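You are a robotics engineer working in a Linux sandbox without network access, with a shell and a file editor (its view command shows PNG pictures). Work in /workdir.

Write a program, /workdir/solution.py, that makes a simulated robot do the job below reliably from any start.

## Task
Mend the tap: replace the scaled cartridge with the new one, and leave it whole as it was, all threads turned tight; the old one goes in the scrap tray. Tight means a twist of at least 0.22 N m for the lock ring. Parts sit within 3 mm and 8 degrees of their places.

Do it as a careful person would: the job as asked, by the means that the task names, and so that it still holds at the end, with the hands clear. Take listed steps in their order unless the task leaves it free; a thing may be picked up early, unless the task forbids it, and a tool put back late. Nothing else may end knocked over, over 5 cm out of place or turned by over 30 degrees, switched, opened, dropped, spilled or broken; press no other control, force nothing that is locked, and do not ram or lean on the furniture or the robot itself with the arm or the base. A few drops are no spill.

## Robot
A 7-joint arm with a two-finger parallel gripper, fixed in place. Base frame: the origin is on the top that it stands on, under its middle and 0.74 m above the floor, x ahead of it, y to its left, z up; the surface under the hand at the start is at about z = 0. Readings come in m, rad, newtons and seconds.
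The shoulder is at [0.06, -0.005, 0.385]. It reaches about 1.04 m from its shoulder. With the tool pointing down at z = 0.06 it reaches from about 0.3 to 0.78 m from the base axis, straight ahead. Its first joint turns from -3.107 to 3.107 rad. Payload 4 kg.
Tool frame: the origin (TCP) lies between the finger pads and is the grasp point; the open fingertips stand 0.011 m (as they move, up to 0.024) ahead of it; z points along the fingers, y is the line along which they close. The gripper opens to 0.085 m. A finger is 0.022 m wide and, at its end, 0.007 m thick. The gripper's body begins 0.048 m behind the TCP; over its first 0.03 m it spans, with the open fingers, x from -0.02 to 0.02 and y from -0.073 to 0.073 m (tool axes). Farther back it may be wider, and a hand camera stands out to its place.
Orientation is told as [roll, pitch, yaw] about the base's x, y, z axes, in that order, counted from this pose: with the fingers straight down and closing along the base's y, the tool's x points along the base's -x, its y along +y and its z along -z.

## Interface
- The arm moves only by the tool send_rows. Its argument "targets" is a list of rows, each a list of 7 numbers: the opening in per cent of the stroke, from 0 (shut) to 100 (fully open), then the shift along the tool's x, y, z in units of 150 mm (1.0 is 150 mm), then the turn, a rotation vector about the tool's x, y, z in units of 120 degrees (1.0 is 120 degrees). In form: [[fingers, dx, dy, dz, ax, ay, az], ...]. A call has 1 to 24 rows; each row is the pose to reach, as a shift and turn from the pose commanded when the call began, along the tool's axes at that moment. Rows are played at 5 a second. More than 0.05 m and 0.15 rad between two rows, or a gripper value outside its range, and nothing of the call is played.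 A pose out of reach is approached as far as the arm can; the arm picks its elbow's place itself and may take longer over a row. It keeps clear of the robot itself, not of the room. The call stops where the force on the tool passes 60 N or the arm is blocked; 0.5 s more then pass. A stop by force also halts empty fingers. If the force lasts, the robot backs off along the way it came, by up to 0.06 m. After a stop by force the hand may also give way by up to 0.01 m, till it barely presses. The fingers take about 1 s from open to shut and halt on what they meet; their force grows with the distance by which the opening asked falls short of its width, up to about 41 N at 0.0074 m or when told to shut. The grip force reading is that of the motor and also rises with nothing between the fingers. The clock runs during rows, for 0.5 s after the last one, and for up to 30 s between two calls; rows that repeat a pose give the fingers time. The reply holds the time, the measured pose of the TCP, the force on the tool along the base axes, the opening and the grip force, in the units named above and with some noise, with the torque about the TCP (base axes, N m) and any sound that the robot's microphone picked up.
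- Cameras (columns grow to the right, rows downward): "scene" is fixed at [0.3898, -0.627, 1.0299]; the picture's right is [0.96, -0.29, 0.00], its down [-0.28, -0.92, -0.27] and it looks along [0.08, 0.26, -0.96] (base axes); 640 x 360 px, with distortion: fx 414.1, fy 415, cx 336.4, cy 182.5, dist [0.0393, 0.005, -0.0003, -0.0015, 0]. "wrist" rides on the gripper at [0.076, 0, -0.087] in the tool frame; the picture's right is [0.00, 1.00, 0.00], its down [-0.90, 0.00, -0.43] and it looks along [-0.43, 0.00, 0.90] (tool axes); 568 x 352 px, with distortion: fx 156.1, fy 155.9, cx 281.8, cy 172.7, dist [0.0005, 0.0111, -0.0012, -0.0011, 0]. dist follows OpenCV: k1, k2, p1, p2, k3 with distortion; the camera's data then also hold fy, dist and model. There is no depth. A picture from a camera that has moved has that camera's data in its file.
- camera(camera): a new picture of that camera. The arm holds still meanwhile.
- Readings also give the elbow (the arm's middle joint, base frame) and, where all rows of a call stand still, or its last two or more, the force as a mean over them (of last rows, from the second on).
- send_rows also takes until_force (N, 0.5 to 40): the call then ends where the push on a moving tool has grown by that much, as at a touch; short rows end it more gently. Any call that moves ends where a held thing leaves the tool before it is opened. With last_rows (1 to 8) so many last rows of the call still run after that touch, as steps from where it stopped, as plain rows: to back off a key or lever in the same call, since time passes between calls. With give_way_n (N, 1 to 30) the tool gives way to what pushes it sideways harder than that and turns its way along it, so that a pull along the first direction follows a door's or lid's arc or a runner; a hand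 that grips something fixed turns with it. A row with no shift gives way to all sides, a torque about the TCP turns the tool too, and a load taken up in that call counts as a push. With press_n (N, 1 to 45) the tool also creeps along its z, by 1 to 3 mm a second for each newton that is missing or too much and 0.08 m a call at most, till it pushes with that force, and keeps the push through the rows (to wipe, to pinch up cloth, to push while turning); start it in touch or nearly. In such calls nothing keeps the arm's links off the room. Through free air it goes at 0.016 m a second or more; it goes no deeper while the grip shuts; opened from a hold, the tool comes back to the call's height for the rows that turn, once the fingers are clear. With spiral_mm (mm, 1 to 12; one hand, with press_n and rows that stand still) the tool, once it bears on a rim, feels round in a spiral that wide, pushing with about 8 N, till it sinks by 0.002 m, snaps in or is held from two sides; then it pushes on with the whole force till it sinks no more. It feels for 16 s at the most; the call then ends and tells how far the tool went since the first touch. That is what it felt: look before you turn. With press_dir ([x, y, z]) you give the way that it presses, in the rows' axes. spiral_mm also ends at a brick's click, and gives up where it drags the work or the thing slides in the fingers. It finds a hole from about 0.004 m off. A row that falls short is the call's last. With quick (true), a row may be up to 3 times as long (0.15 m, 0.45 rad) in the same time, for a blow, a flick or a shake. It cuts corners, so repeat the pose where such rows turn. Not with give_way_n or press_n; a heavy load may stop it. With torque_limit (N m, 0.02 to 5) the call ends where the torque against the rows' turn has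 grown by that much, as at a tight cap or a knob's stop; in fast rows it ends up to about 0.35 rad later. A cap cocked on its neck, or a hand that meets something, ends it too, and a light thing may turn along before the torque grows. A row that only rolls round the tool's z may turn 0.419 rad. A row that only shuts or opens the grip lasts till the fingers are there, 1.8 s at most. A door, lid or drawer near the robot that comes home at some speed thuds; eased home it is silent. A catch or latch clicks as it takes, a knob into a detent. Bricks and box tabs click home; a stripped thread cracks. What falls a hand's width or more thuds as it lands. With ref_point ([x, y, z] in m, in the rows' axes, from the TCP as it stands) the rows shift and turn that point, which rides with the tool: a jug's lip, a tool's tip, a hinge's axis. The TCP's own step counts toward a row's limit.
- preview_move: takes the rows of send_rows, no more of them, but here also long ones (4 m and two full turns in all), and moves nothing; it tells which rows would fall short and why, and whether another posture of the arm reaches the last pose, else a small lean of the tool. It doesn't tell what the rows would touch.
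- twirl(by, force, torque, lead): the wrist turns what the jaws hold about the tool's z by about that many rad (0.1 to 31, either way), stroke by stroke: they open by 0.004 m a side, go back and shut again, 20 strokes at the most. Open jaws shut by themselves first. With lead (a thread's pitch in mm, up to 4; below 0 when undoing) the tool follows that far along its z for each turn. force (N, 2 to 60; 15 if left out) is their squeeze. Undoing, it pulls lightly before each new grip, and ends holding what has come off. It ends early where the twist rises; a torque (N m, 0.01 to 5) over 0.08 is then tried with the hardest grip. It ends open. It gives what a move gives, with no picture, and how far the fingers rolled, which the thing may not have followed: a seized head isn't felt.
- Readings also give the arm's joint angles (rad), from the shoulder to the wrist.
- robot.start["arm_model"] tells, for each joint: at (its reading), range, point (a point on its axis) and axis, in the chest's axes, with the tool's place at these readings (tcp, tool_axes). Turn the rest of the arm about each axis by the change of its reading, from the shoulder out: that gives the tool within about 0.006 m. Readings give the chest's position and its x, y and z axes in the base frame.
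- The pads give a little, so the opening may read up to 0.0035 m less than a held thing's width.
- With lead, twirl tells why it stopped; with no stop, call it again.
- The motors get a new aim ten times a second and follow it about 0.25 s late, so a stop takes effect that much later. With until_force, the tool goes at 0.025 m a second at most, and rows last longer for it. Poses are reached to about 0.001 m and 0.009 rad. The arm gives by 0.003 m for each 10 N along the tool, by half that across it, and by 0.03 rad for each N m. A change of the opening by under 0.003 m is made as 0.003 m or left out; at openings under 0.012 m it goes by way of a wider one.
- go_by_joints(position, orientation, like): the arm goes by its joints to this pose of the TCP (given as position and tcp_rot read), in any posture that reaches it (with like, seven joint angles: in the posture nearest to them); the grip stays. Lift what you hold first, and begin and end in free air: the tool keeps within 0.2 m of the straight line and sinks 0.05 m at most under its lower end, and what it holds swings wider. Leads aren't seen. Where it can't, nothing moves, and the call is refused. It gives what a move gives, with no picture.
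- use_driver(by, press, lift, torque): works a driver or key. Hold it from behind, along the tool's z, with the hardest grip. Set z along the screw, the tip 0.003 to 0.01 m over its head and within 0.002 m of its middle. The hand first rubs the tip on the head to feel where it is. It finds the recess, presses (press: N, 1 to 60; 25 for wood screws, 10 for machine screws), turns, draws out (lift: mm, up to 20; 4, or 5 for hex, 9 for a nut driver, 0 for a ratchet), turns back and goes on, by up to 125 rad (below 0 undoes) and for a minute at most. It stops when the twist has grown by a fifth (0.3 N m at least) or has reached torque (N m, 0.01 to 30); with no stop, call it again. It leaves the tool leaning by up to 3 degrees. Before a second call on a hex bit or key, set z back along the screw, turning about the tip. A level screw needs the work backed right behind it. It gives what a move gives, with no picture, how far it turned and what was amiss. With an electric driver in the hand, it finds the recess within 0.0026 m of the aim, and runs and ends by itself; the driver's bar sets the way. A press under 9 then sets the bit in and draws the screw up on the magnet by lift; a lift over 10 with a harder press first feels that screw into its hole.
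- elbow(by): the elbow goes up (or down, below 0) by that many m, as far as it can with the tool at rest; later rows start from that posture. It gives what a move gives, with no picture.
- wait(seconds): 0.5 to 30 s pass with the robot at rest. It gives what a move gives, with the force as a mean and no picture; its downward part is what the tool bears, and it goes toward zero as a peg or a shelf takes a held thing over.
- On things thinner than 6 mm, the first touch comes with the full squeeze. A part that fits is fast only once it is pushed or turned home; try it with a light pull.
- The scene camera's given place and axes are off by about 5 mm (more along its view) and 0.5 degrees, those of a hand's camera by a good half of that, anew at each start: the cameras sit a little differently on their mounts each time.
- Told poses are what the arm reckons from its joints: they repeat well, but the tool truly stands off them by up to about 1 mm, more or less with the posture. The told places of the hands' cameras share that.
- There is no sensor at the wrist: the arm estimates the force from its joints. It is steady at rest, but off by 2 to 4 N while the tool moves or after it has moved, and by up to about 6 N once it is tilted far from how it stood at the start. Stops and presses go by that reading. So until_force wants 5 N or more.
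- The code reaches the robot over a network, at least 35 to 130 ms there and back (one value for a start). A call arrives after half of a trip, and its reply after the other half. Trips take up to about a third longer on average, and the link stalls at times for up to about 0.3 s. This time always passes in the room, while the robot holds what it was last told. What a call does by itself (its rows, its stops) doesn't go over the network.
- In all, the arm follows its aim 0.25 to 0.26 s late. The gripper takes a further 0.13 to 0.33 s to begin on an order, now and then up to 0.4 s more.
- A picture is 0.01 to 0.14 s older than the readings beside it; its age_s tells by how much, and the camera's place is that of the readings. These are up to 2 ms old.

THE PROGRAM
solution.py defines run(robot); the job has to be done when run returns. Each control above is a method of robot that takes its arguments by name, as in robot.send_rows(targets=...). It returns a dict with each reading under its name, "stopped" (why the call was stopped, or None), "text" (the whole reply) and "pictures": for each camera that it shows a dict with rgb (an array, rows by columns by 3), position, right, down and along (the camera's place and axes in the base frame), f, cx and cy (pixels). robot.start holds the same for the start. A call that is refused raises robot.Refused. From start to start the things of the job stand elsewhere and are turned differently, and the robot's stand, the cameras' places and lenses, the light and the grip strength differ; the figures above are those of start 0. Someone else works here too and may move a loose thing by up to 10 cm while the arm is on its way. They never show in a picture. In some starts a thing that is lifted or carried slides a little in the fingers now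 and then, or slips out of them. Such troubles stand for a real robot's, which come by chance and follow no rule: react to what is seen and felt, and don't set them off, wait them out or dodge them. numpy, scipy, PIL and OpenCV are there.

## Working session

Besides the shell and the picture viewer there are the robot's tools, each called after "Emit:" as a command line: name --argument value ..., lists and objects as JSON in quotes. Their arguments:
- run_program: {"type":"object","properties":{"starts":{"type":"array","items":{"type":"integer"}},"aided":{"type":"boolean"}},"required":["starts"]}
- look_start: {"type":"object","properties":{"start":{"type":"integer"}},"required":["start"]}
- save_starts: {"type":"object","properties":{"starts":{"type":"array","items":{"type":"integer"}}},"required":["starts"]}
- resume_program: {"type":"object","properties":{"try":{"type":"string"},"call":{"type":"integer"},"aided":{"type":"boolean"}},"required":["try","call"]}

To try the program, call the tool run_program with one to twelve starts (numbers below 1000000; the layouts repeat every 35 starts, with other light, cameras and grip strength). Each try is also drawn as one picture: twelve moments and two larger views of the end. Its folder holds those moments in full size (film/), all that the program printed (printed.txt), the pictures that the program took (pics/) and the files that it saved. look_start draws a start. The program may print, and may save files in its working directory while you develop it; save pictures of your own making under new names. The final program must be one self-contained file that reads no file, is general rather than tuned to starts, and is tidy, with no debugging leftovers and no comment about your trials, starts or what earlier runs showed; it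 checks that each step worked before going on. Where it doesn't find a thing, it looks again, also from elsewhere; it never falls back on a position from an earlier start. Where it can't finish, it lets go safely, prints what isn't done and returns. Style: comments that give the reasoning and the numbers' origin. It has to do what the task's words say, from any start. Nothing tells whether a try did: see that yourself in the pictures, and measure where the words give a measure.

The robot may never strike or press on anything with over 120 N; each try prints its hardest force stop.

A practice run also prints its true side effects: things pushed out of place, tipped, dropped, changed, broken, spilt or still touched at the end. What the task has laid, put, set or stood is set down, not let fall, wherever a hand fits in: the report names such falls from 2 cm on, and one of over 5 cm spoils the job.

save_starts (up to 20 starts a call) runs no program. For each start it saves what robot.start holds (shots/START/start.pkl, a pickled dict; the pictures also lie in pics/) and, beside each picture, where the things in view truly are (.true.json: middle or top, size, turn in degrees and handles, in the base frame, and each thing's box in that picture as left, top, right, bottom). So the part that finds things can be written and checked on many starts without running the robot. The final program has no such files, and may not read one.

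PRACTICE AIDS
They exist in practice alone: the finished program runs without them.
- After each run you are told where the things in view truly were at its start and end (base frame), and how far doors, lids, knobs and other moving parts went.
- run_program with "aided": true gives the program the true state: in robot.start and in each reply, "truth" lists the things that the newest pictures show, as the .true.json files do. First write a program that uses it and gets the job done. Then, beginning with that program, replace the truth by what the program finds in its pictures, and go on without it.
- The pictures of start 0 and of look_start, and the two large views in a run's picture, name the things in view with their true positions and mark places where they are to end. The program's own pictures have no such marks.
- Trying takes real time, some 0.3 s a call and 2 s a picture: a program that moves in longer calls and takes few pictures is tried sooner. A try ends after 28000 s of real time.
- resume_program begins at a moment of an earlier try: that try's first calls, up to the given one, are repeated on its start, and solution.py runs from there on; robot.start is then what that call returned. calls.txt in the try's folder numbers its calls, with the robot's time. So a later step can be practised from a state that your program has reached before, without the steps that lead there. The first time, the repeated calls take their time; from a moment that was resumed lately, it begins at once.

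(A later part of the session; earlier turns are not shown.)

```bash
cd /workdir && cat dev/src/00_head* dev/src/10_arm* dev/src/40_hand*
```

```text
"""Mend the mixer tap: take off lever, shroud and lock ring, swap the cartridge, build it up again.

Units are m, rad and N, in the base frame unless said otherwise. The kit's sizes and colours were
measured in calibrated pictures; where its things stand is found anew each time.
"""
from copy import copy
from dataclasses import dataclass, field
from functools import cache, cached_property

import cv2
import numpy as np
from scipy import ndimage
from scipy.optimize import least_squares
from scipy.spatial.transform import Rotation

UP = np.array([0.0, 0.0, 1.0])
FINGERS_DOWN = np.diag([-1.0, 1.0, -1.0])
STROKE = 0.085

BOARD_Z = 0.009
BOARD_HALF = np.array([0.4196, 0.1497])
BOARD_EDGES = [(BOARD_HALF, 0.0083)]
TRAY_HALF = np.array([0.056, 0.066])
TRAY_FLOOR = 0.013

# The tap's own axes start on its column; the spout and the lever's handle point along -x.
PLINTH_X = -0.03
PLINTH_HALF = np.array([0.1198, 0.0848])
PLINTH_TOP = 0.0537
PLINTH_EDGES = [(PLINTH_HALF, BOARD_Z), (PLINTH_HALF, 0.0173), (PLINTH_HALF - 0.010, PLINTH_TOP)]
BORE_FLOOR, BODY_TOP, NECK_TOP = 0.1225, 0.145, 0.1575
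DOTS = (-0.008, 0.005)      # the red dot on the lever's hub; the blue one mirrors it in y
HUB_Z = 0.2025              # the hub's top, with the lever on the tap


class Trouble(Exception):
    """A step has not worked and cannot be made good."""


def wrap(angle):
    """The same angle within -pi..pi."""
    return (angle + np.pi) % (2 * np.pi) - np.pi


def heading(angle):
    return np.array([np.cos(angle), np.sin(angle)])


def direction(vector):
    return np.arctan2(vector[1], vector[0])


def spin(yaw):
    """Rotation about the vertical."""
    return Rotation.from_euler("z", yaw).as_matrix()


def tipped(angle):
    """Rotation about y, which tips z towards x."""
    return Rotation.from_euler("y", angle).as_matrix()


def at(xy, z):
    return np.array([xy[0], xy[1], z], float)


def apart(a, b):
    """Level distance."""
    return np.hypot(a[0] - b[0], a[1] - b[1])


def attitude(yaw, lean=0.0, roll=0.0):
    """Tool axes: fingers down, leaned about the closing line towards the camera's side; `roll` slopes that line.

    The camera then stands on the side opposite to heading(yaw)."""
    return Rotation.from_euler("ZXY", [yaw, roll, lean]).as_matrix() @ FINGERS_DOWN


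def yaw_of(R):
    return np.arctan2(-R[0, 1], R[1, 1])


def lean_of(R):
    return np.arctan2(R[2, 0], -R[2, 2])


def roll_of(R):
    return np.arcsin(np.clip(R[2, 1], -1, 1))


def around(count):
    """So many angles, evenly round the circle."""
    return wrap(np.arange(count) * 2 * np.pi / count)


def finger_lead(opening):
    """How far the fingertips stand ahead of the TCP: 0.011 open, 0.024 shut, on an arc between."""
    return np.sqrt(0.0575 ** 2 - (opening / 2 - 0.0055) ** 2) - 0.033


CARRY_Z = 0.14      # from this height a part in the hand passes over loose ones, wherever they were moved to
TRAVEL_Z = 0.26     # from this one over the tap
SWING_Z = 0.33      # and from this one in a move by the joints, which may sink by 0.05
FAR_LEAN = 0.65     # leaned farther, the hand may pass the forearm's line, where the wrist flips over


class Arm:
    """Moves the tool in base coordinates and keeps the latest readings."""

    ROW_STEP, ROW_TURN = 0.04, 0.13     # just inside a row's limits of 0.05 m and 0.15 rad
    ROWS = 24                           # so a call turns less than half a turn, as its rows must

    def __init__(self, robot):
        self.robot = robot
        self.sounds = []
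        self._note(robot.start)
        self.resync()
        self.fingers = 100.0
        # The second joint is as high as the chest, and within 6 mm of the first joint's axis.
        self.shoulder = robot.start["chest position"] + at(robot.start["arm_model"]["point"][0], 0)

    def _note(self, reply):
        self.reply = reply
        self.p = np.array(reply["position"], float)
        self.R = Rotation.from_euler("xyz", reply["tcp_rot"]).as_matrix() @ FINGERS_DOWN
        self.opening = reply["opening"]
        self.sounds += [line[7:] for line in reply["text"].splitlines() if line.startswith("heard: ")]

    def resync(self):
        """Take the measured pose as the commanded one, which the robot does not tell."""
        self.aim_p, self.aim_R = self.p.copy(), self.R.copy()

    def bearing(self, xy):
        return direction(xy[:2] - self.shoulder[:2])

    def radius(self, xy):
        return apart(xy, self.shoulder)

    def nearest(self, xy):
        """The place nearest to this one that the camera can be brought over."""
        return self.shoulder[:2] + np.clip(self.radius(xy), 0.3, 0.78) * heading(self.bearing(xy))

    def winding(self, p, R):
        """The last joint's angle, roughly, in this pose: 0 with the camera away from the base."""
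        return wrap(yaw_of(R) - self.bearing(p) - np.pi)

    def wound(self, xy, winding=0.0, lean=0.0):
        """The tool's axes for this winding at this place."""
        return attitude(self.bearing(xy) + np.pi + winding, lean)

    def ease(self, p, R):
        """0 in the arm's best posture, less towards its limits and -inf beyond; it adds to room in m.

        The wrist lies 0.31 behind the TCP and gets from 0.27 to 0.715 from the shoulder; the last
        joint has about 2.5 rad to spare each way. The pose must be reached from travelling height too."""
        wrist, top = p - 0.3096 * R[:, 2] - self.shoulder, SWING_Z if lean_of(R) > FAR_LEAN else TRAVEL_Z
        near, far = np.hypot(*wrist[:2]), max(np.linalg.norm(wrist), np.linalg.norm(wrist + (top - p[2]) * UP))
        winding = abs(self.winding(p, R))
        first_joint = self.bearing(p) + wrap(direction(wrist) - self.bearing(p))
        if near < 0.285 or far > 0.708 or winding > 2.5 or lean_of(R) > FAR_LEAN and abs(first_joint) > 2.4:
            return -np.inf
        # Leaned far at such a winding, the arm drops its elbow to spare the wrist.
        low_elbow = lean_of(R) > FAR_LEAN and 0.35 < winding < 1.15
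        return -0.03 * low_elbow - 0.002 * winding ** 2 - 0.04 * abs(lean_of(R)) - 0.2 * max(0.35 - near, far - 0.69, 0)

    def play(self, poses, **options):
        """Run through (position, axes) poses; False if a call stopped or fell short."""
        for first in range(0, len(poses), self.ROWS):
            part = poses[first:first + self.ROWS]
            rows = [[self.fingers, *(self.aim_R.T @ (p - self.aim_p) / 0.15),
                     *(Rotation.from_matrix(self.aim_R.T @ R).as_rotvec() / np.radians(120))] for p, R in part]
            self._note(self.robot.send_rows(targets=np.array(rows, float).tolist(), **options))
            if self.reply["stopped"] or "out of reach" in self.reply["text"]:
                self.resync()
                return False
            self.aim_p, self.aim_R = part[-1]
        return True

    def line(self, p=None, R=None, step=ROW_STEP, turn=ROW_TURN, rest=0, **options):
        """Go straight to a pose, then stand still for `rest` rows."""
        p = self.aim_p if p is None else np.asarray(p, float)
        R = self.aim_R if R is None else R
        twist = Rotation.from_matrix(R @ self.aim_R.T).as_rotvec()
        n = max(1, int(np.ceil(max(np.linalg.norm(p - self.aim_p) / step, np.linalg.norm(twist) / turn))))
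        poses = [(self.aim_p + (p - self.aim_p) * s, Rotation.from_rotvec(twist * s).as_matrix() @ self.aim_R)
                 for s in np.arange(1, n + 1) / n]
        return self.play(poses + poses[-1:] * rest, **options)

    def rise(self, by, **options):
        return self.line(self.aim_p + by * UP, **options)

    def route(self, p0, p1, R):
        """Poses on an arc round the base, turning to R the way that keeps the last joint off its ends."""
        joint = self.reply["joint angles"][6]
        winding = joint + wrap(self.winding(p0, self.R) - joint)
        start = np.array([self.radius(p0), self.bearing(p0), p0[2], winding, lean_of(self.R), roll_of(self.R)])
        change = [self.radius(p1), self.bearing(p1), p1[2], self.winding(p1, R), lean_of(R), roll_of(R)] - start
        length = np.linalg.norm(change[:3] * [1, max(self.radius(p0), self.radius(p1)), 1])
        n = max(1, int(np.ceil(max(length / self.ROW_STEP, abs(change[[1, 3, 4, 5]]).sum() / self.ROW_TURN))))
        return [(at(self.shoulder[:2] + radius * heading(bearing), z), attitude(bearing + np.pi + winding, *slopes))
                for radius, bearing, z, winding, *slopes in start + np.outer(np.arange(1, n + 1) / n, change)]

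    @property
    def contorted(self):
        """Whether rows from here could wind the wrist up: leaned far, flipped over, or with the elbow out aside."""
        _, _, swivel, _, twist, bend, _ = self.reply["joint angles"]
        return lean_of(self.R) > FAR_LEAN or (bend < 0 and abs(twist) > 0.5) or abs(swivel) > 1.3

    def straighten(self):
        """Rise, and go by the joints to the usual posture: half way out, elbow up, wrist bent down."""
        high = at(self.p, max(self.p[2], SWING_Z))
        if not (self.line(high) or self.line(high)) and self.p[2] < SWING_Z - 0.04:
            return False
        bearing = float(self.bearing(self.p))
        p = at(self.shoulder[:2] + 0.48 * heading(bearing), SWING_Z)
        before = self.reply["joint angles"]  #D
        self._note(self.robot.go_by_joints(position=p.tolist(), orientation=[0.0, 0.0, wrap(bearing + np.pi)],
                                           like=[bearing, 0.5, 0.0, 1.5, 0.0, 1.2, 0.0]))
        say('swing', np.round(before, 1), np.round(self.reply["joint angles"], 1))  #D
        self.resync()
        return not self.reply["stopped"]

    def settle(self, p, R, point=np.zeros(3), within=0.0003, tries=6):
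        """Trim the aim till `point` (tool axes) is where the pose (p, R) would have it.

        The joints stick within about 0.5 mm, so only part of the error is added each time."""
        goal = p + R @ point
        for _ in range(tries):
            error = goal - (self.p + self.R @ point)
            tilt = Rotation.from_matrix(R @ self.R.T).as_rotvec()
            if np.hypot(*error[:2]) < within and abs(error[2]) < 2.5 * within and np.linalg.norm(tilt) < 0.009:
                break
            turned = Rotation.from_rotvec(0.4 * tilt).as_matrix() @ self.aim_R
            self.line(self.aim_p + 0.6 * error + (self.aim_R - turned) @ point, turned)

    def feel(self, depth, force, step=0.001):
        """Go down till the push has grown by `force`; False if nothing was met within `depth`.

        A stop takes 0.25 s to act, in which rows of 1 mm add about 4 N."""
        return not self.rise(-depth, step=step, until_force=force)

    def held_back(self, by):
        """Try a small rise or descent and tell whether the arm gives instead, as it does by 3 mm for 10 N."""
        before = self.p[2]
        self.rise(by, rest=2)
        say('held_back', by, round((self.p[2] - before) * 1000, 1))  #D
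        if (self.p[2] - before) / by > 0.6:
            return False
        self.rise(-by)
        return True

    @property
    def twist(self):
        """The torque (N m) against a clockwise turn, as the mean of its reading and of how far the arm gives."""
        lag = Rotation.from_matrix(self.R @ self.aim_R.T).as_rotvec()[2]
        return (lag / 0.03 + self.reply["moment"][2]) / 2

    def open_to(self, width):
        self.fingers = float(np.clip(100 * width / STROKE, 0, 100))
        self.line(rest=2)


ALL_TURNS = around(720)
UPRIGHT = [0.003, 0.003, 0.003, 1e-4, 1e-4, 1e-4]   # slack of a fit that only shifts the part


def pick(options, score, what):
    """The option that scores best; none may be out of reach."""
    scores = [score(*option) for option in options]
    if max(scores) == -np.inf:
        raise Trouble(f"the hand cannot get at {what}")
    return options[int(np.argmax(scores))]


class Hand:
    """Goes about the bench, looks, takes parts up and stands them down."""

    def __init__(self, robot, bench):
        self.robot, self.bench, self.arm = robot, bench, Arm(robot)
        self.rig = Rig(View(robot.start["pictures"]["wrist"]), self.arm.p, self.arm.R)
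        self.hold = None
        self.outlooks, self.untouched = [], []      # the overview's poses, and its first pictures
        self.tried = []                             # grips on fallen parts, and poses that parking failed at

    def look(self):
        return self.rig.apply(View(self.robot.camera(camera="wrist")["pictures"]["wrist"]), self.arm.opening)

    def comfort(self, p, R, balls, blocks, enough=0.025, least=0.0):
        """How well a pose suits: the arm's ease, less what the room round the hand lacks of `enough`."""
        ease = self.arm.ease(p, R)
        clear = room(p, R, balls, blocks) if ease > -np.inf else np.zeros(1)
        return ease - np.sum(np.maximum(enough - clear, 0)) if clear.min() > least else -np.inf

    def misgiving(self, p, R):
        """What it takes off a pose's worth that ones like it were tried before."""
        return 0.12 * sum(np.linalg.norm(p - q) < 0.025 and np.trace(R.T @ axes) > 2.7 for q, axes in self.tried)

    def go(self, p, R):
        """Up, across and down to this pose."""
        arm = self.arm
        arm.resync()
        arrived = not arm.contorted or arm.straighten()
        if lean_of(R) > FAR_LEAN:       # it leans last, or the wrist might have to come too near the shoulder
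            mild = max((attitude(yaw_of(R), lean) for lean in (0.0, 0.3, 0.6)), key=lambda axes: arm.ease(p, axes))
            leaning = [(p, attitude(yaw_of(R), lean, roll_of(R))) for lean in np.linspace(lean_of(mild), lean_of(R), 8)]
            over = at(p, max(self.heights(leaning, p[2] + 0.04)))
            arrived = arrived and self.cross(over, mild) and arm.line(over, R)
        else:
            arrived = arrived and self.cross(p, R)
        arrived = arrived and arm.line(p, R)
        if lean_of(R) > FAR_LEAN: say('leaned', np.round(arm.reply["joint angles"], 1), arm.reply["elbow"])  #D
        self.check_hold()
        if not arrived and np.linalg.norm(arm.p - p) > 0.005:
            say('go failed', p, arm.p, arm.reply["joint angles"])  #D
            raise Trouble("the arm was stopped on its way")

    def heights(self, poses, least):
        """For each pose the lowest height from `least` on that leaves 16 mm round the hand and its load."""
        if self.bench.tap is None:
            return [max(least, TRAVEL_Z)] * len(poses)
        balls, blocks, found = hand_balls(self.arm.opening, self.hold), self.bench.obstacles(), []
        for p, R in poses:
            hang = np.max(-self.hold.hull @ R[2]) if self.hold else 0.0
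            z, over_all = least, max(TRAVEL_Z, self.bench.tap_top() + 0.02 + hang)
            while z < over_all and room(at(p, z), R, balls, blocks).min() < 0.016:
                z = min(z + 0.02, over_all)
            found.append(z)
        return found

    def cross(self, p, R):
        """Bring the tool over this pose, sinking as soon as there is room, so that nothing could fall far."""
< truncated lines 332-427 >
...e board, each time from the same poses so that they can be compared."""
        self.arm.open_to(STROKE)
        if not self.outlooks:
            spots = [(-0.3, -0.08), (-0.05, -0.08), (0.2, -0.08), (0.3, 0.08), (0.05, 0.08), (-0.2, 0.08)]
            self.outlooks = [self.outlook(at(self.bench.spot(*spot), BOARD_Z), TRAVEL_Z) for spot in spots]
        views = []
        for pose in self.outlooks:
            self.go(*pose)
            views.append(self.look())
        self.untouched = self.untouched or views
        return views

    def inspect(self, part, near, half, least):
        """Look closely at a place, from three sides and from above. If the part scores at `least` so much there,
        note its pose and give the score, else 0."""
        z, sides = min(near[2] + 0.095, TRAVEL_Z), self.arm.bearing(near) + np.array([-2.1, 0.0, 2.1])
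        half = max(half, 0.66 * part.handle)    # what caught the eye may have been the lever's handle
        self.arm.open_to(STROKE)
        views = [self.look_down(near, z, 0.07 * heading(side)) for side in sides] + [self.look_down(near, z)]
        score, foot, axes = how_it_lies(part, views, near, half, self.bench)
        say('inspect', part.name, near, half, 'score', round(score, 2), 'middle', foot + axes @ [-0.032 * bool(part.handle), 0, part.height / 2], 'tilt', round(np.degrees(np.arccos(axes[2, 2]))))  #D
        if score < least:
            return 0.0
        part.foot, part.axes, part.on_tap = foot, axes, apart(foot, self.bench.tap) < 0.004
        return score

    def locate(self, part):
        """Find a part wherever and however it lies. Other things can score up to 0.5, so it looks on after such."""
        bench, best = self.bench, 0.0

        def places():
            if part.foot is not None:       # it may have caught on the tap, in the hand's way
                yield at(bench.tap, bench.tap_top(but=part) - 0.005 if part.handle else NECK_TOP + 0.018), 0.036, 0.0
            for place, sign in likely_places(part, self.overview(), self.untouched, bench):
                yield place, 0.024, sign

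        for near, half, sign in places():   # a part gives a sign of about 0.9, and then a poorer likeness will do
            best = self.inspect(part, near, half, max(part.shape.enough - 0.2 * max(sign - 0.7, 0), best)) or best
            if best > 0.52:
                return
        if not best:
            raise Trouble(f"the {part.name} is nowhere to be seen")

    def seek(self, part, will_do=lambda part: False):
        """Find a part, and stand it on the board unless it stands there, rests on the tap or `will_do`."""
        self.locate(part)
        for _ in range(8):
            flat = abs(part.middle[2] - part.height / 2 - BOARD_Z) < 0.003 and not self.bench.in_tray(part)
            if abs(part.axes[2, 2]) > np.cos(0.11) and (flat or part.rests):
                part.level()
                if part.axes[2, 2] > 0:
                    return
            if will_do(part):
                return
            self.pick_up(part)
            self.park()
            put = part.axes[:, 2]
            if not self.inspect(part, at(part.middle, BOARD_Z + part.height / 2), 0.024, part.shape.enough - 0.04):
                self.locate(part)
            elif part.axes[:, 2] @ put < -0.8:      # on its side its ends look alike, and it cannot have turned over
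                part.foot, part.axes = part.turned_over(part.foot, part.axes)
        raise Trouble(f"the {part.name} will not stand")

    def pick_up(self, part):
        """Take up a part that lies anyhow, with the grip from which it can best be set down."""
        arm, blocks, own = self.arm, self.bench.blocks(but=part), np.array(part.blocks())
        others = np.r_[blocks, own[len(part.shape.drums):]]     # a handle is in the way like anything else

        def start(p, R):
            """From here the fingers come in, their tips clear of the part's body."""
            return p - (0.028 - np.min((part.foot + part.body @ part.axes.T - p) @ R[:, 2])) * R[:, 2]

        def score(p, R, width, spare):
            snug, wide = hand_balls(width + 0.003), hand_balls(width + 2 * spare)
            ease = min(arm.ease(p, R), arm.ease(start(p, R), R))
            if ease == -np.inf or min(room(p, R, snug, own).min(), room(p, R, wide, own).min()) < 0:
                return -np.inf
            way_in = [(p + start(p, R)) / 2] + [start(p, R) + z * UP for z in (0.0, 0.03, 0.06, 0.1)]
            clear = np.min([room(p, R, snug, others)] + [room(point, R, wide, others) for point in [p] + way_in], 0)
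            if clear.min() < 0.001 or min(room(point, R, wide, own).min() for point in way_in) < 0.001:
                return -np.inf
            merit = Hold(part, (part.foot - p) @ R, R.T @ part.axes, width).settings()[0][0]
            off_middle = np.linalg.norm(p + (finger_lead(width) - 0.008) * R[:, 2] - part.middle)
            # Poses are known to 2 or 3 mm, so a tight grip is no better than one that needs a second go.
            tight = 3 * max(0.005 - clear[:2].min(), 0) + 25 * (0.008 - min(clear[2:].min(), spare))
            # The leaflet mostly stands some 3 cm farther off than its nearest place.
            tight += 8 * max(0.008 - room(p, R, wide, self.bench.leaflets()).min(), 0)
            return merit + ease - tight - 0.5 * off_middle - 0.05 * abs(roll_of(R)) - self.misgiving(p, R)

        def freedom(way):
            points = arm.p + np.outer((0.005, 0.01, 0.02, 0.03, 0.045, 0.06), way)
            return sum(min(room(point, arm.R, balls, blocks).min(), 0.004) for point in points) + 0.004 * way[2]

        grips = [(*grip, spare) for grip in part.grips() for spare in (0.008, 0.004)]   # spare: room inside each finger
        p, R, width, spare = pick(grips, score, f"the {part.name}")
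        say('pick_up', part.name, 'width', round(width, 3), 'lean', round(lean_of(R), 2), 'roll', round(R[2, 1], 2), 'winding', round(arm.winding(p, R), 2), 'room', round(room(p, R, hand_balls(width + 2 * spare), others[2:]).min(), 4), spare)  #D
        self.tried.append((p, R))
        arm.open_to(width + 2 * spare)
        self.go(start(p, R), R)
        self.close_in(p, R)
        self.grip(part, width, 0.0055)      # a cartridge's lug may add 4 mm
        self.take_hold(part)
        # It may be hooked on the tap, or lie under the spout, so it need not come away straight up.
        balls = hand_balls(width, self.hold)
        ways = [spin(towards) @ tipped(slope) @ UP for slope in (0.0, 0.3, 0.7, 1.3) for towards in around(8)]
        way = max(ways, key=freedom)
        free = arm.line(arm.aim_p + 0.06 * way, step=0.004, until_force=14)
        say('   away', way, free, np.round(self.hold.settings()[0], 2))  #D
        self.check_hold()
        if not free:
            self.let_go()
            raise Trouble(f"the {part.name} does not come away")

    def spot_part(self, part, view, half, pitch):
        """Where within `half` of its supposed place the view shows the part standing, or None."""
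        foot, R = at(part.foot, self.bench.ground(part.foot)), spin(part.yaw)
        score, foot = part.shape.search([view], foot, R, square_grid(half, pitch))
        foot, _, share = part.shape.fit([view], foot, R, [0.003, 0.003, 1e-4, 1e-4, 1e-4, 1e-4])
        say('spot', part.name, foot, round(score, 2), round(share, 2))  #D
        return foot if (score + share) / 2 > part.shape.enough else None

    def find(self, part):
        """Find a loose part from close above, wherever it has got to, and give that view."""
        for _ in range(5):
            view = self.look_down(part.foot, part.foot[2] + part.height + 0.04)
            foot = self.spot_part(part, view, 0.03, 0.0015)
            supposed = part.foot
            if foot is None:
                self.seek(part)
            else:
                part.foot = foot
            if apart(part.foot, supposed) < (0.003 if foot is None else 0.012):
                if part.pointer:
                    part.axes = spin(part.pointer([view], part.foot, np.eye(3), ALL_TURNS))
                    say('pointer', 1.0, np.degrees(part.yaw))  #D
                return view
        raise Trouble(f"the {part.name} does not stay where it is seen")

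    def fetch(self, part, home, yaws):
        """Take a loose part up, with a grip that can also bring its foot `home` at one of these yaws."""
        arm, bench = self.arm, self.bench

        def score(twist, lean):
            R, *there = (attitude(yaw + twist, lean) for yaw in (part.yaw, *yaws))
            onward = max(-1.0, *(arm.ease(part.grasp(home, axes), axes) for axes in there))
            return self.comfort(part.grasp(part.foot, R), R, hand_balls(part.wide), bench.obstacles(but=part)) + onward

        grips = [(twist, lean) for twist in around(part.sides) for lean in (0.0, 0.15, 0.3, 0.45, 0.6)]
        for _ in range(5):
            arm.open_to(part.wide)
            views = [self.find(part)]
            twist, lean = max(grips, key=lambda grip: score(*grip))
            if score(twist, lean) < -0.9:       # it stands awkwardly, so it is moved first
                self.pick_up(part)
                self.park()
                continue
            R = attitude(part.yaw + twist, lean)
            say('fetch', part.name, 'twist', np.degrees(twist), 'lean', lean, 'winding', arm.winding(part.foot, R))  #D
            # Someone may move it as the hand comes near, so it is seen again from over it and from round it.
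            arm.open_to(part.wide)
            self.go(part.grasp(part.foot + UP * (part.height - part.tips + 0.008), R), R)
            if not self.still_there(part, views):
                continue
            self.close_in(part.grasp(part.foot, R), R)
            if self.still_there(part, views):
                arm.settle(part.grasp(part.foot, R), R)
                self.grip(part, part.width)
                if part.sides == 4:     # a square stem is turned square to the pads
                    part.axes = spin(yaw_of(arm.R) - twist)
                self.take_hold(part)
                self.lift(bench.ground(arm.p) + 0.03, 0.005)
                return
        raise Trouble(f"the {part.name} keeps moving")

    def still_there(self, part, views):
        """Take one more view and refine the part's place with it, unless it shows that the part has moved."""
        view, R = self.look(), spin(part.yaw)
        score, seen = part.shape.search([view], part.foot, R, square_grid(0.02, 0.001))
        say('again', part.name, round(score, 2), (seen - part.foot) * 1000)  #D
        if score < 0.6 * part.shape.enough or apart(seen, part.foot) > 0.0035:
            return False
        views.append(view)
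        before = part.foot  #D
        part.foot = part.shape.fit(views, part.foot, R, UPRIGHT)[0]
        say('   joint', (part.foot - before) * 1000, part.foot, 1.0)  #D
        return True

    def regard(self, view):
        """See how the part lies in the hand now: it may have slid down, turned, or tipped between the pads."""
        hold, part = self.hold, self.hold.part
        tcp, R, _ = view.hand
        foot, axes = tcp + R @ hold.foot, R @ hold.axes
        foot = part.shape.search([view], foot, axes, np.outer(np.arange(-0.012, 0.0025, 0.0005), UP), cost=8.0)[1]
        if part.handle:
            axes = axes @ spin(part.pointer([view], foot, axes, np.arange(-0.4, 0.4, 0.008)))
        slack, level = [0.0004, 1e-4, 0.002, 1e-4, 0.03 if part.pointer else 0.005, 1e-4], spin(yaw_of(R))
        foot, axes, _ = part.shape.fit([view], foot, axes, slack, level, part.tips + 0.008)
        say('regard', part.name, 1.0, round(_, 2), 'foot', (foot - tcp - R @ hold.foot) @ level * 1000,  #D
            'turn', np.degrees(Rotation.from_matrix(axes @ (R @ hold.axes).T).as_rotvec() @ level))  #D
        hold.foot, hold.axes = (foot - tcp) @ R, R.T @ axes

    def set_down(self, p, R, sink=0.0):
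        """Bring the held part to the ground, due at about this pose, and let go only when it bears on it.

        One that would still `sink` far is pressed on, so that it turns between the pads and lies down."""
        arm, name = self.arm, self.hold.part.name
        self.go(p + 0.018 * UP, R)
        for _ in range(4):      # a stop in free air is the force reading's drift
            touched = arm.feel(0.03, 5.0, 0.0015)
            self.check_hold()
            say('stand', name, touched, round((arm.p[2] - p[2]) * 1000, 1))  #D
            if touched and (arm.p[2] < p[2] + 0.003 or arm.held_back(-0.003)):
                if sink > SINK:
                    arm.feel(sink, 12.0, 0.002)
                    say('   pressed', round((arm.p[2] - p[2]) * 1000, 1), 'of', round(sink * 1000))  #D
                self.let_go()
                return
        raise Trouble(f"the {name} found no ground")

    def park(self):
        """Set the held part down on a free place of the board, near the tap and easy to take it up from."""
        arm, bench, hold = self.arm, self.bench, self.hold
        balls, blocks = hand_balls(hold.part.wide, hold), bench.obstacles()

        def score(p, R):
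            axis, both = R @ hold.axes[:, 2], (p, p - 0.05 * abs(lean) * R[:, 2])     # there, and drawing back
            worth = min(self.comfort(point + 0.002 * UP, R, balls, blocks, 0.05) for point in both)
            if abs(axis[2]) < 0.5:      # from its side it is taken up again with the camera low over its top
                again = attitude(direction(-axis), LEANS[0])
                worth += max(self.comfort(p, again, balls[:-len(hold.hull)], blocks[2:], 0.05), -0.2)
            near_edge = max(abs((p[:2] - bench.board[:2]) @ across) - 0.05, 0)
            return worth - 0.04 * apart(p, bench.tap) - 0.2 * near_edge - self.misgiving(p, R)

        across = heading(bench.board[2] + np.pi / 2)
        spots = [bench.spot(x, y) for x in np.arange(-0.36, 0.37, 0.02) for y in np.arange(-0.1, 0.11, 0.025)]
        spots = [xy for xy in spots if 0.34 < arm.radius(xy) < 0.66 and apart(xy, bench.tray) > 0.1]
        for _, lean, height, sink in hold.settings():
            axes = [attitude(bench.board[2] + turn, lean) for turn in around(8)]
            p, R = max(((at(xy, BOARD_Z + height), R) for xy in spots for R in axes), key=lambda pose: score(*pose))
            if score(p, R) > -np.inf:
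                break
        else:
            raise Trouble("there is no free place on the board")
        say('park', hold.part.name, p, 'lean', round(lean, 2), 'winding', round(arm.winding(p, R), 2), 'room', round(room(p, R, balls, blocks[2:]).min(), 3))  #D
        self.tried.append((p, R))
        self.set_down(p, R, sink)
        self.tried.pop()

    def confirm_standing(self, part):
        foot = self.spot_part(part, self.look(), 0.01, 0.001)
        if foot is None:
            raise Trouble(f"the {part.name} is not seen to stand where it was put")
        part.foot, part.axes = foot, spin(part.yaw)
```

```bash
cd /workdir && sed -n 64,175p dev/src/40_hand.py
```

```text
            z, over_all = least, max(TRAVEL_Z, self.bench.tap_top() + 0.02 + hang)
            while z < over_all and room(at(p, z), R, balls, blocks).min() < 0.016:
                z = min(z + 0.02, over_all)
            found.append(z)
        return found

    def cross(self, p, R):
        """Bring the tool over this pose, sinking as soon as there is room, so that nothing could fall far."""
        arm = self.arm
        poses = arm.route(arm.p, at(p, arm.p[2]), R)
        heights = self.heights(poses, max(p[2], min(arm.p[2], CARRY_Z)))
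        z = max(arm.p[2], *heights)
        if z > arm.p[2] + 0.002 and not arm.line(at(arm.p, z)):
            return False
        for i, (point, _) in enumerate(poses):
            z = point[2] = max(z - 0.028, *heights[max(i - 1, 0):])
        return arm.play(poses)

    def check_hold(self):
        """Raise if the part is no longer in the fingers; it is then believed to stand under them."""
        if self.hold and abs(self.arm.opening - self.hold.width) > 0.004:
            part = self.hold.part
            self.forget_hold()
            part.foot[2], part.axes = part.seat if part.on_tap else self.bench.ground(part.foot), spin(part.yaw)
            raise Trouble(f"the {part.name} slipped out of the fingers")

    def forget_hold(self):
        part, arm = self.hold.part, self.arm
        part.foot, part.axes = arm.p + arm.R @ self.hold.foot, arm.R @ self.hold.axes
        part.on_tap = apart(part.foot, self.bench.tap) < 0.012
        self.hold = None

    def grip(self, part, width, within=0.004):
        """Shut the fingers on the part; their opening tells whether it is between them."""
        arm = self.arm
        arm.open_to(0.0)
        say('grip', part.name, arm.opening, arm.reply["grasp_force"])  #D
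        if abs(arm.opening - width) > within:
            arm.open_to(width + 0.016)
            raise Trouble(f"the fingers missed the {part.name}")

    def take_hold(self, part):
        """Note how the gripped part lies in the hand; the fingers have drawn it to their middle."""
        arm = self.arm
        foot = (part.foot - arm.p) @ arm.R - [0, (part.middle - arm.p) @ arm.R[:, 1], 0]
        self.hold, part.foot, part.on_tap = Hold(part, foot, arm.R.T @ part.axes, arm.opening), None, False

    def lift(self, height, step):
        """Lift the held part straight up till its foot is at this height."""
        arm = self.arm
        arm.rise(max(height - (arm.p + arm.R @ self.hold.foot)[2], 0), step=step, rest=1)
        self.check_hold()

    def let_go(self):
        """Open, and draw the fingers back till their tips are clear of the part."""
        arm, hold = self.arm, self.hold
        self.forget_hold()
        arm.open_to(max(hold.part.wide, hold.width + 0.016))
        arm.resync()
        arm.line(arm.p - (0.033 - hold.hull[:, 2].min()) * arm.R[:, 2], step=0.015)

    def close_in(self, p, R):
        """Bring the open fingers down round a part, feeling for anything in their way."""
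        arm = self.arm
        if not arm.line(p, R, step=0.004, until_force=10) and not arm.line(p, R, step=0.002, until_force=7):
            raise Trouble("the fingers met something on their way down")
        arm.settle(p, R)

    def overhead(self, xy, z, R):
        """The TCP at the height z that puts the camera straight over xy."""
        return at(xy[:2] - (R @ self.rig.place)[:2], z)

    def outlook(self, place, z, aside=np.zeros(2)):
        """A pose to see a place from straight over it or this far aside, with the TCP at the height z or
        as little above as will do."""
        arm, balls, blocks = self.arm, hand_balls(self.arm.opening, self.hold), self.bench.obstacles()

        def score(p, R):
            way = place - p - R @ self.rig.place
            in_view = way @ R @ self.rig.axes[2] > np.cos(0.7) * np.linalg.norm(way)
            turn = abs(arm.winding(p, R) - arm.winding(arm.p, arm.R)) if aside.any() else 0.0
            return self.comfort(p, R, balls, blocks, least=0.012) - 0.2 * p[2] - 0.002 * turn if in_view else -np.inf

        axes = [arm.wound(place, winding, lean) for winding in around(12) for lean in (0.0, 0.3)]
        spots = [(arm.nearest(place[:2] + share * aside), min(z + more, 0.3))
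                 for more, share in ((0.0, 1), (0.04, 1), (0.08, 1), (0.12, 0.5), (0.18, 0))]
        return pick([(self.overhead(*spot, R), R) for R in axes for spot in spots], score, "a place to look from")

    def look_down(self, place, z, aside=np.zeros(2)):
        self.go(*self.outlook(place, z, aside))
        return self.look()

    def scan(self, near, finder, what):
        """Look along the board, first near the given place, till finder(view) gives something."""
        others = sorted((self.bench.spot(along, 0) for along in (-0.28, 0.0, 0.28)), key=lambda xy: apart(xy, near))
        for aside in (np.zeros(2), 0.1 * heading(0.0), 0.1 * heading(2.1), 0.1 * heading(4.2)):
            for xy in [near] + others:
                found = finder(self.look_down(at(xy, BOARD_Z), TRAVEL_Z, aside))
                if found is not None:
                    return found
        raise Trouble(f"{what} is nowhere to be seen")

    def overview(self):
        """Pictures of the whole board, each time from the same poses so that they can be compared."""
        self.arm.open_to(STROKE)
        if not self.outlooks:
            spots = [(-0.3, -0.08), (-0.05, -0.08), (0.2, -0.08), (0.3, 0.08), (0.05, 0.08), (-0.2, 0.08)]
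            self.outlooks = [self.outlook(at(self.bench.spot(*spot), BOARD_Z), TRAVEL_Z) for spot in spots]
        views = []
        for pose in self.outlooks:
            self.go(*pose)
            views.append(self.look())
```

```bash
cd /workdir && cat dev/src/50_job.py
```

```text
PITCH = 0.0015              # of the ring's thread, which is about three turns long
HALF_STROKE = 1.5           # the wrist turns the ring from this winding on one side to the other
# Where a part jams on its way onto the tap, it is tried again this far off: (x, y, yaw).
NUDGES = [(0, 0, 0)] + [(*(size * heading(angle)), sense * turn) for size, turn in ((0.001, 0.05), (0.002, 0.11))
                        for angle, sense in zip(around(6), 3 * (1, -1))]


class Job:
    """The mend, step by step."""

    def __init__(self, robot):
        self.lever = Part("lever", LEVER, 0.0234, 0.030, width=0.046, tips=0.0036, sides=2, entry=0.191, seat=0.1726,
                          proud=0.002, pointer=handle_turn, handle=0.085)
        self.shroud = Part("shroud", SHROUD, 0.0278, 0.027, width=0.0545, tips=0.003, sides=8, entry=0.163, seat=0.1447,
                           proud=0.002)
        self.ring = Part("lock ring", RING, 0.024, 0.0153, width=0.047, tips=0.0025, sides=12, entry=0.159, seat=0.1475,
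                         proud=0.0045)
        self.old = Part("scaled cartridge", SCALED, 0.0175, 0.068, width=0.0237, tips=0.039, sides=12, entry=NECK_TOP,
                        seat=0.1225)
        self.new = Part("new cartridge", CARTRIDGE, 0.0175, 0.068, width=0.0088, tips=0.0515, sides=4, entry=NECK_TOP,
                        seat=0.1225, pointer=lug_turn, on_tap=False)
        self.robot, self.bench = robot, Bench([self.lever, self.shroud, self.ring, self.old, self.new])
        self.hand = Hand(robot, self.bench)
        self.arm = self.hand.arm

    def steps(self):
        """(what it is, the part that it handles, how it is done), in the leaflet's order."""
        return [("find the tap", None, self.find_tap),
                ("find the tray and the new cartridge", None, self.find_others),
                ("take the lever off", self.lever, self.take_off),
                ("take the shroud off", self.shroud, self.take_off),
                ("take the lock ring off", self.ring, self.take_off),
                ("put the scaled cartridge in the tray", self.old, self.scrap),
                ("put the new cartridge in", self.new, self.put_on),
                ("screw the lock ring tight", self.ring, self.put_on),
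                ("snap the shroud on", self.shroud, self.put_on),
                ("snap the lever on", self.lever, self.put_on)]

    # ---- finding the kit

    def glimpses(self):
        """Views of the bench: those of the start, then new ones from ever other places."""
        yield View(self.robot.start["pictures"]["scene"])
        for bearing in (self.arm.bearing(self.arm.p), -1.5, -0.7, 0.0, 0.7, 1.5):
            xy = self.arm.shoulder[:2] + 0.42 * heading(bearing)
            self.hand.go(at(xy, 0.42), self.arm.wound(xy))
            yield self.hand.look()
            yield View(self.robot.camera(camera="scene")["pictures"]["scene"])

    def find_tap(self):
        """Find board and tap, and calibrate the hand's camera on them."""
        for view in self.glimpses():
            board = rough_board(view)
            plinth = None if board is None else rough_plinth(view, board)
            say('glimpse', board, plinth)  #D
            found = None if plinth is None else self.survey(board, plinth)
            if found is not None:
                self.bench.tap, self.bench.board = found
                for part in (self.lever, self.shroud, self.ring, self.old):
                    part.foot, part.axes = at(self.bench.tap, part.seat), spin(self.bench.tap[2])
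                return
        raise Trouble("the tap is nowhere to be seen")

    def survey(self, board, plinth):
        """Look at a supposed tap from above and from all round: (tap, board), or None if it is none."""
        arm, hand, shots = self.arm, self.hand, []

        def shoot(xy, z, winding):
            hand.go(at(xy, z), arm.wound(xy, winding))
            shots.append((hand.look(), arm.p, arm.R))
            return shots[-1][0]

        for winding in (0.0, 1.5, -1.5):    # glare can hide the lever's dots from one side
            view = shoot(plinth, 0.36, winding)
            nearer = rough_board(view)
            board = board if nearer is None else nearer
            seen = rough_plinth(view, board)
            if seen is None:
                continue
            plinth = seen
            score, red, blue = find_dots(view, plinth[:2], 0.05, HUB_Z)
            say('survey', board, plinth, round(score, 2))  #D
            if score > DOTS_CLEAR:
                break
        else:
            return None
        # The plinth gives the finer yaw, the dots tell which end of it is which.
        yaw = direction(red - blue) - np.pi / 2
        yaw += wrap(2 * (plinth[2] - yaw)) / 2
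        tap = np.r_[(red + blue) / 2 - DOTS[0] * heading(yaw), yaw]
        for z, winding in ((0.27, 0.77), (0.235, 2.3), (0.235, -0.77), (0.27, -2.3), (0.235, 0.0)):
            shoot(tap, z, winding)
        return hand.rig.calibrate(shots, tap, board)

    def find_others(self):
        """The tray stands behind the tap, so the search starts there."""
        self.find_tray(self.bench.tap[:2] + 0.2 * heading(self.bench.tap[2]))
        self.hand.seek(self.new)

    def find_tray(self, near):
        self.bench.tray = self.hand.scan(near, lambda view: rough_tray(view, self.bench.board), "the tray")
        say('tray', self.bench.tray)  #D

    def tap_moved(self, view):
        """Check by its plinth that the tap stands where it stood; if not, find it anew."""
        bench, old = self.bench, self.bench.tap

        def finder(view):
            plinth = rough_plinth(view, bench.board)
            if plinth is None:
                return None
            yaw = old[2] + wrap(2 * (plinth[2] - old[2])) / 2
            return fit_plinth(view, np.r_[plinth[:2] - PLINTH_X * heading(yaw), yaw])

        # One view of the plinth is good to 2 mm, so only more than that counts.
        tap = fit_plinth(view, old)
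        say('plinth', tap if tap is None else (tap - old) * 1000)  #D
        if tap is None or apart(tap, old) > 0.004:
            tap = self.hand.scan(old, finder, "the tap")
        if apart(tap, old) < 0.004:
            return False
        self.note_tap(tap)
        return True

    def note_tap(self, tap):
        """The tap stands loose and creeps a little under the work; what is on it goes along."""
        for part in self.bench.parts:
            if part.rests:
                part.foot, part.axes = at(tap, part.foot[2]), spin(tap[2])
        self.bench.tap = tap

    def measure(self, shape, low, high):
        """Where this shape is on the tap, its foot between two heights; None if it is not there.

        A view from straight above fixes x and y, one from beside that the height."""
        hand, bench = self.hand, self.bench
        z = bench.tap_top() + 0.042
        above = hand.look_down(at(bench.tap, NECK_TOP), z)
        hand.go(at(bench.tap, z), attitude(yaw_of(self.arm.R)))
        aside, R = hand.look(), spin(bench.tap[2])
        if self.tap_moved(aside):
            raise Trouble("the tap has been moved")
        score, foot = shape.search([above], at(bench.tap, low + 0.004), R, square_grid(0.008, 0.001))
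        score_aside, foot = shape.search([aside], foot, R, np.outer(np.arange(low, high, 0.001) - foot[2], UP))
        foot, _, share = shape.fit([above, aside], foot, R, UPRIGHT)
        say('measure', round(score, 2), round(score_aside, 2), round(share, 2), (foot[:2] - bench.tap[:2]) * 1000, round(foot[2], 4))  #D
        # Over the grey plinth chrome scores only 0.45, with half of its edges found; a bare tap 0.1 and a third.
        score = max(score, score_aside)
        return foot if score > 0.28 and score + share > 0.7 else None

    def examine(self, part):
        """Find a part on the tap; False unless it rests there."""
        say('examine', part.name)  #D
        foot = self.measure(SUNK if part is self.new else part.shape, part.seat - 0.004, part.seat + 0.012)
        if foot is None:
            return False
        part.foot, part.on_tap = at(foot, max(foot[2], part.seat)), True
        if part.rests:      # the shroud's and the old cartridge's edges are too faint to give the axis
            faint = part in (self.shroud, self.old)
            self.note_tap(self.bench.tap if faint else np.r_[foot[:2], self.bench.tap[2]])
        return part.rests

    # ---- taking apart

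    def take(self, part, lean=0.0):
        """Get a part off the tap, into the hand."""
        arm, hand, tap, foot = self.arm, self.hand, self.bench.tap, part.foot
        axes = [(attitude(part.yaw + twist, lean),) for twist in around(part.sides)]
        R, = pick(axes, lambda R: arm.ease(part.grasp(foot, R), R), f"the {part.name}")
        if part is self.ring:
            R = arm.wound(tap, -HALF_STROKE)
        self.surround(part, R)
        if part is self.ring:
            self.unscrew()
        else:
            hand.grip(part, part.width)
        hand.take_hold(part)
        # Lever and shroud pop off at about 8 N; a slow start keeps the arm from jumping then.
        hand.lift(foot[2] + 0.012, 0.002)
        hand.lift(self.bench.tap_top() + 0.015, 0.008)
        say('off', part.name, arm.sounds)  #D

    def surround(self, part, R):
        """Put the open fingers round a part on the tap."""
        self.arm.open_to(part.wide)
        self.hand.go(part.grasp(part.foot + UP * (part.height - part.tips + 0.006), R), R)
        self.hand.close_in(part.grasp(part.foot, R), R)

    def stroke(self, sense, push=0.0, **options):
        """Grip the ring anew and turn it half a turn along its thread, up for sense 1, down for -1.

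        Gives whether the stroke ran to its end."""
        arm, ring, tap = self.arm, self.ring, self.bench.tap
        start = arm.wound(tap, -sense * HALF_STROKE)
        p = ring.grasp(at(tap, ring.foot[2]), start)
        arm.open_to(ring.wide)
        arm.resync()
        arm.play(arm.route(p, p, start))
        arm.settle(p, start)
        self.hand.grip(ring, ring.width)
        rise = sense * PITCH * HALF_STROKE / np.pi
        whole = arm.line(arm.aim_p + (rise - push) * UP, arm.wound(tap, sense * HALF_STROKE), **options)
        ring.foot = at(tap, ring.foot[2] + PITCH * (arm.winding(tap, arm.R) + sense * HALF_STROKE) / (2 * np.pi))
        return whole

    def unscrew(self):
        """Turn the ring till a light pull lifts it, and keep hold of it."""
        arm, ring = self.arm, self.ring
        for _ in range(12):
            self.stroke(1)
            if ring.foot[2] > ring.seat + ring.proud - 0.001 and not arm.held_back(0.003):
                ring.foot = ring.foot + 0.003 * UP
                return
        arm.open_to(ring.wide)
        raise Trouble("the lock ring does not come off")

    def take_off(self, part):
        """Take a part off the tap and park it."""
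        if part.on_tap:
            if not self.examine(part):
                raise Trouble(f"the {part.name} is not seen on the tap")
            self.take(part)
            self.hand.park()
            self.hand.confirm_standing(part)

    def scrap(self, part):
        """Stand the old cartridge in the tray. For a far tray the hand leans, and grips it so from the first."""
        arm, hand, bench = self.arm, self.hand, self.bench

        def ease(lean):
            R = arm.wound(bench.tray, 0.0, lean)
            return arm.ease(part.grasp(at(bench.tray[:2] + 0.01 * heading(arm.bearing(bench.tray)), TRAY_FLOOR), R), R)

        def worth(foot, yaw):
            return arm.ease(*hand.hold.pose(foot, yaw)) - apart(foot, bench.tray)

        if bench.in_tray(part):
            return
        if part.on_tap:
            self.take(part, max((0.6, 0.45, 0.3, 0.15, 0.0), key=ease))
        else:
            hand.fetch(part, at(bench.tray, TRAY_FLOOR), around(24))
        for _ in range(4):
            # It need not stand in the very middle: the tray has 30 mm to spare round it.
            inward = -heading(arm.bearing(bench.tray))
            feet = [at(bench.tray[:2] + shift * inward, TRAY_FLOOR) for shift in (0, 0.01, 0.02)]
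            foot, yaw = pick([(foot, yaw) for foot in feet for yaw in around(24)], worth, "the tray")
            hand.go(*hand.hold.pose(foot + 0.05 * UP, yaw))
            tray = rough_tray(hand.look(), bench.board)
            say('tray', tray, 'lean', lean_of(arm.R))  #D
            if tray is None:
                self.find_tray(bench.tray)
                continue
            moved, bench.tray = apart(tray, bench.tray), tray
            if moved < 0.012:
                break
        else:
            raise Trouble("the tray does not stay where it is seen")
        hand.set_down(*hand.hold.pose(foot, yaw))
        hand.confirm_standing(part)
        if not bench.in_tray(part):
            raise Trouble("the scaled cartridge is not in the tray")

    # ---- building up

    def put_on(self, part):
        """Bring a part to its seat on the tap and make it fast there."""
        if part is self.new and not part.on_tap:
            neck = self.measure(NECK, BODY_TOP - 0.004, BODY_TOP + 0.004)
            if neck is None:
                raise Trouble("the tap's empty neck is not seen")
            self.note_tap(np.r_[neck[:2], self.bench.tap[2]])
        if not part.rests:
            self.hand.fetch(part, at(self.bench.tap, part.seat), [self.bench.tap[2]])
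            self.lower(part)
            if not self.examine(part):
                raise Trouble(f"the {part.name} does not sit down on the tap")
        if part is self.ring:
            self.tighten()
        elif part is not self.new:
            self.snap(part)

    def lower(self, part):
        """Thread the held part onto the tap till it rests there, and let go."""
        arm, hand, tap = self.arm, self.hand, self.bench.tap
        hold, rest = hand.hold, part.seat + part.proud

        def height():
            return (arm.p + arm.R @ hold.foot)[2]

        def aim(xy, z, turn=0.0):
            pose = hold.pose(at(xy, z), tap[2] + turn)
            arm.line(*pose)
            arm.settle(*pose, hold.foot)

        hand.go(*hold.pose(at(tap, self.bench.tap_top() + 0.018), tap[2]))
        view = hand.look()
        hand.regard(view)
        if self.tap_moved(view):
            raise Trouble("the tap has been moved")
        aim(tap, height())
        arm.feel(height() - part.entry - 0.005, 8.0, 0.002)
        arm.sounds.clear()
        stops_inside = 0
        for tried, (dx, dy, turn) in enumerate(NUDGES):
            # Once it is in, the tap holds it sideways, and only its yaw is left to try.
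            xy = (arm.p + arm.R @ hold.foot)[:2] if stops_inside else tap[:2] + [dx, dy]
            aim(xy, height() + 0.003 * bool(tried), turn if part.pointer else 0.0)
            say('  off', ((arm.p + arm.R @ hold.foot)[:2] - tap[:2]) * 1000)  #D
            arm.feel(height() - rest + 0.015, 6.0)
            hand.check_hold()
            say('lower', part.name, round(dx * 1000, 1), round(dy * 1000, 1), turn, bool(arm.reply['stopped']), round((height() - rest) * 1000, 1), arm.reply["contact_force"], arm.sounds)  #D
            stops_inside += height() < part.entry - 0.008
            # It may only seem high for having slid in the fingers; a look will tell, once it cannot fall.
            if height() < rest + 0.0035 or stops_inside > 3:
                if tried and part is self.lever:
                    arm.line(R=spin(-turn) @ arm.aim_R)
                hand.let_go()
                return
        raise Trouble(f"the {part.name} jams on the tap")

    def snap(self, part):
        """Press a part home with the fingertips, since it would slide through a grip at the 25 N needed."""
        arm, hand, tap = self.arm, self.hand, self.bench.tap
        opening = 0.030 if part is self.shroud else 0.012      # on the shroud, astride the cartridge's collar
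        home = part.seat + part.height + finger_lead(opening)
        arm.open_to(opening)
        for force in (30.0, 40.0):
            hand.go(at(tap, home + 0.008), arm.wound(tap))
            arm.feel(0.024, force, 0.0012)
            high = arm.p[2] - home
            say('press', part.name, round(high * 1000, 1), arm.reply["contact_force"], arm.sounds)  #D
            arm.resync()
            if not arm.line(at(arm.p, home + 0.025), step=0.01):    # the part may pass for held and lost
                arm.line(at(arm.p, home + 0.025), step=0.01)
            # It snaps audibly. The fingertips give its height to 1 mm, half of what it sinks in snapping.
            if high < (0.002 if "snap" in arm.sounds else 0.0005 if force > 30 else -np.inf):
                part.foot = at(tap, part.seat)
                return
        raise Trouble(f"the {part.name} does not snap home")

    def tighten(self):
        """Screw the ring down till it bears with well over the 0.22 N m asked."""
        arm, ring, tap = self.arm, self.ring, self.bench.tap
        self.surround(ring, arm.wound(tap, HALF_STROKE))
        for _ in range(14):
            # The push of 1 mm, some 3 N, starts the thread.
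            whole = self.stroke(-1, push=0.001, torque_limit=0.3)
            say('stroke', whole, round(arm.winding(tap, arm.R), 2), round(arm.twist, 2), round(ring.foot[2], 4), arm.sounds)  #D
            if (not whole or arm.twist > 0.25) and self.nip_up():
                break
        else:
            arm.open_to(ring.wide)
            raise Trouble("the lock ring does not get tight")
        arm.open_to(ring.wide)
        if not (self.examine(ring) and ring.foot[2] < ring.seat + 0.002):
            raise Trouble("the lock ring binds before it is home")

    def nip_up(self):
        """Turn on in small steps and tell whether the ring is tight; the torque stop also trips on noise.

        A free ring reads 0.16 N m at most in the mean. A weak grip slips at about 0.4 N m."""
        twists = []
        for _ in range(18):
            self.arm.line(R=spin(-0.02) @ self.arm.aim_R)
            twists.append(self.arm.twist)
            if len(twists) > 2 and np.mean(twists[-3:]) > 0.55:
                break
        say('nip', np.round(twists, 2), self.arm.sounds)  #D
        return np.mean(twists[-3:]) > 0.55 or np.mean(twists[-8:]) > 0.32

    # ---- when things go wrong

    def unload(self):
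        """Take the held part off the tap, if it is on it, and park it."""
        self.arm.resync()
        if apart(self.arm.p, self.bench.tap) < 0.03:
            self.hand.lift(self.bench.tap_top() + 0.015, 0.003)
        self.hand.park()

    def recover(self, part):
        """Get the hand free, and the part standing on the board or resting on the tap."""
        if self.hand.hold:
            self.unload()
        self.arm.resync()
        self.hand.seek(part, lambda part: part is self.old and self.bench.in_tray(part))
        self.note_tap(self.bench.tap)

    def attempt(self, what, part, action):
        """Do one step, and make good what goes wrong in it up to twelve times."""
        for again in range(13):
            try:
                if again and part:
                    self.recover(part)
                say('STEP', what)  #D
                return action(part) if part else action()
            except (Trouble, self.robot.Refused) as trouble:
                print(f"{what}: {trouble}")
        raise Trouble(f"could not {what}")

    def withdraw(self):
        """Stand down what is held, and take the hand up and away from everything."""
        arm, hand = self.arm, self.hand
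        for _ in range(4):
            if hand.hold:
                try:
                    self.unload()
                except (Trouble, self.robot.Refused) as trouble:
                    print(f"stand down what is held: {trouble}")
        if hand.hold:       # there is no good place, so it is set on whatever lies under it
            arm.feel(0.4, 6.0, 0.003)
        arm.open_to(STROKE)
        arm.resync()
        arm.line(at(arm.p, max(arm.p[2], SWING_Z)))


def run(robot):
    job = Job(robot)
    steps = job.steps()
    try:
        while steps:
            job.attempt(*steps[0])
            del steps[0]
        print("The tap is mended, and the scaled cartridge stands in the tray.")
    except Trouble:
        print("Not done: " + "; ".join(what for what, _, _ in steps) + ".")
    finally:
        job.withdraw()
```

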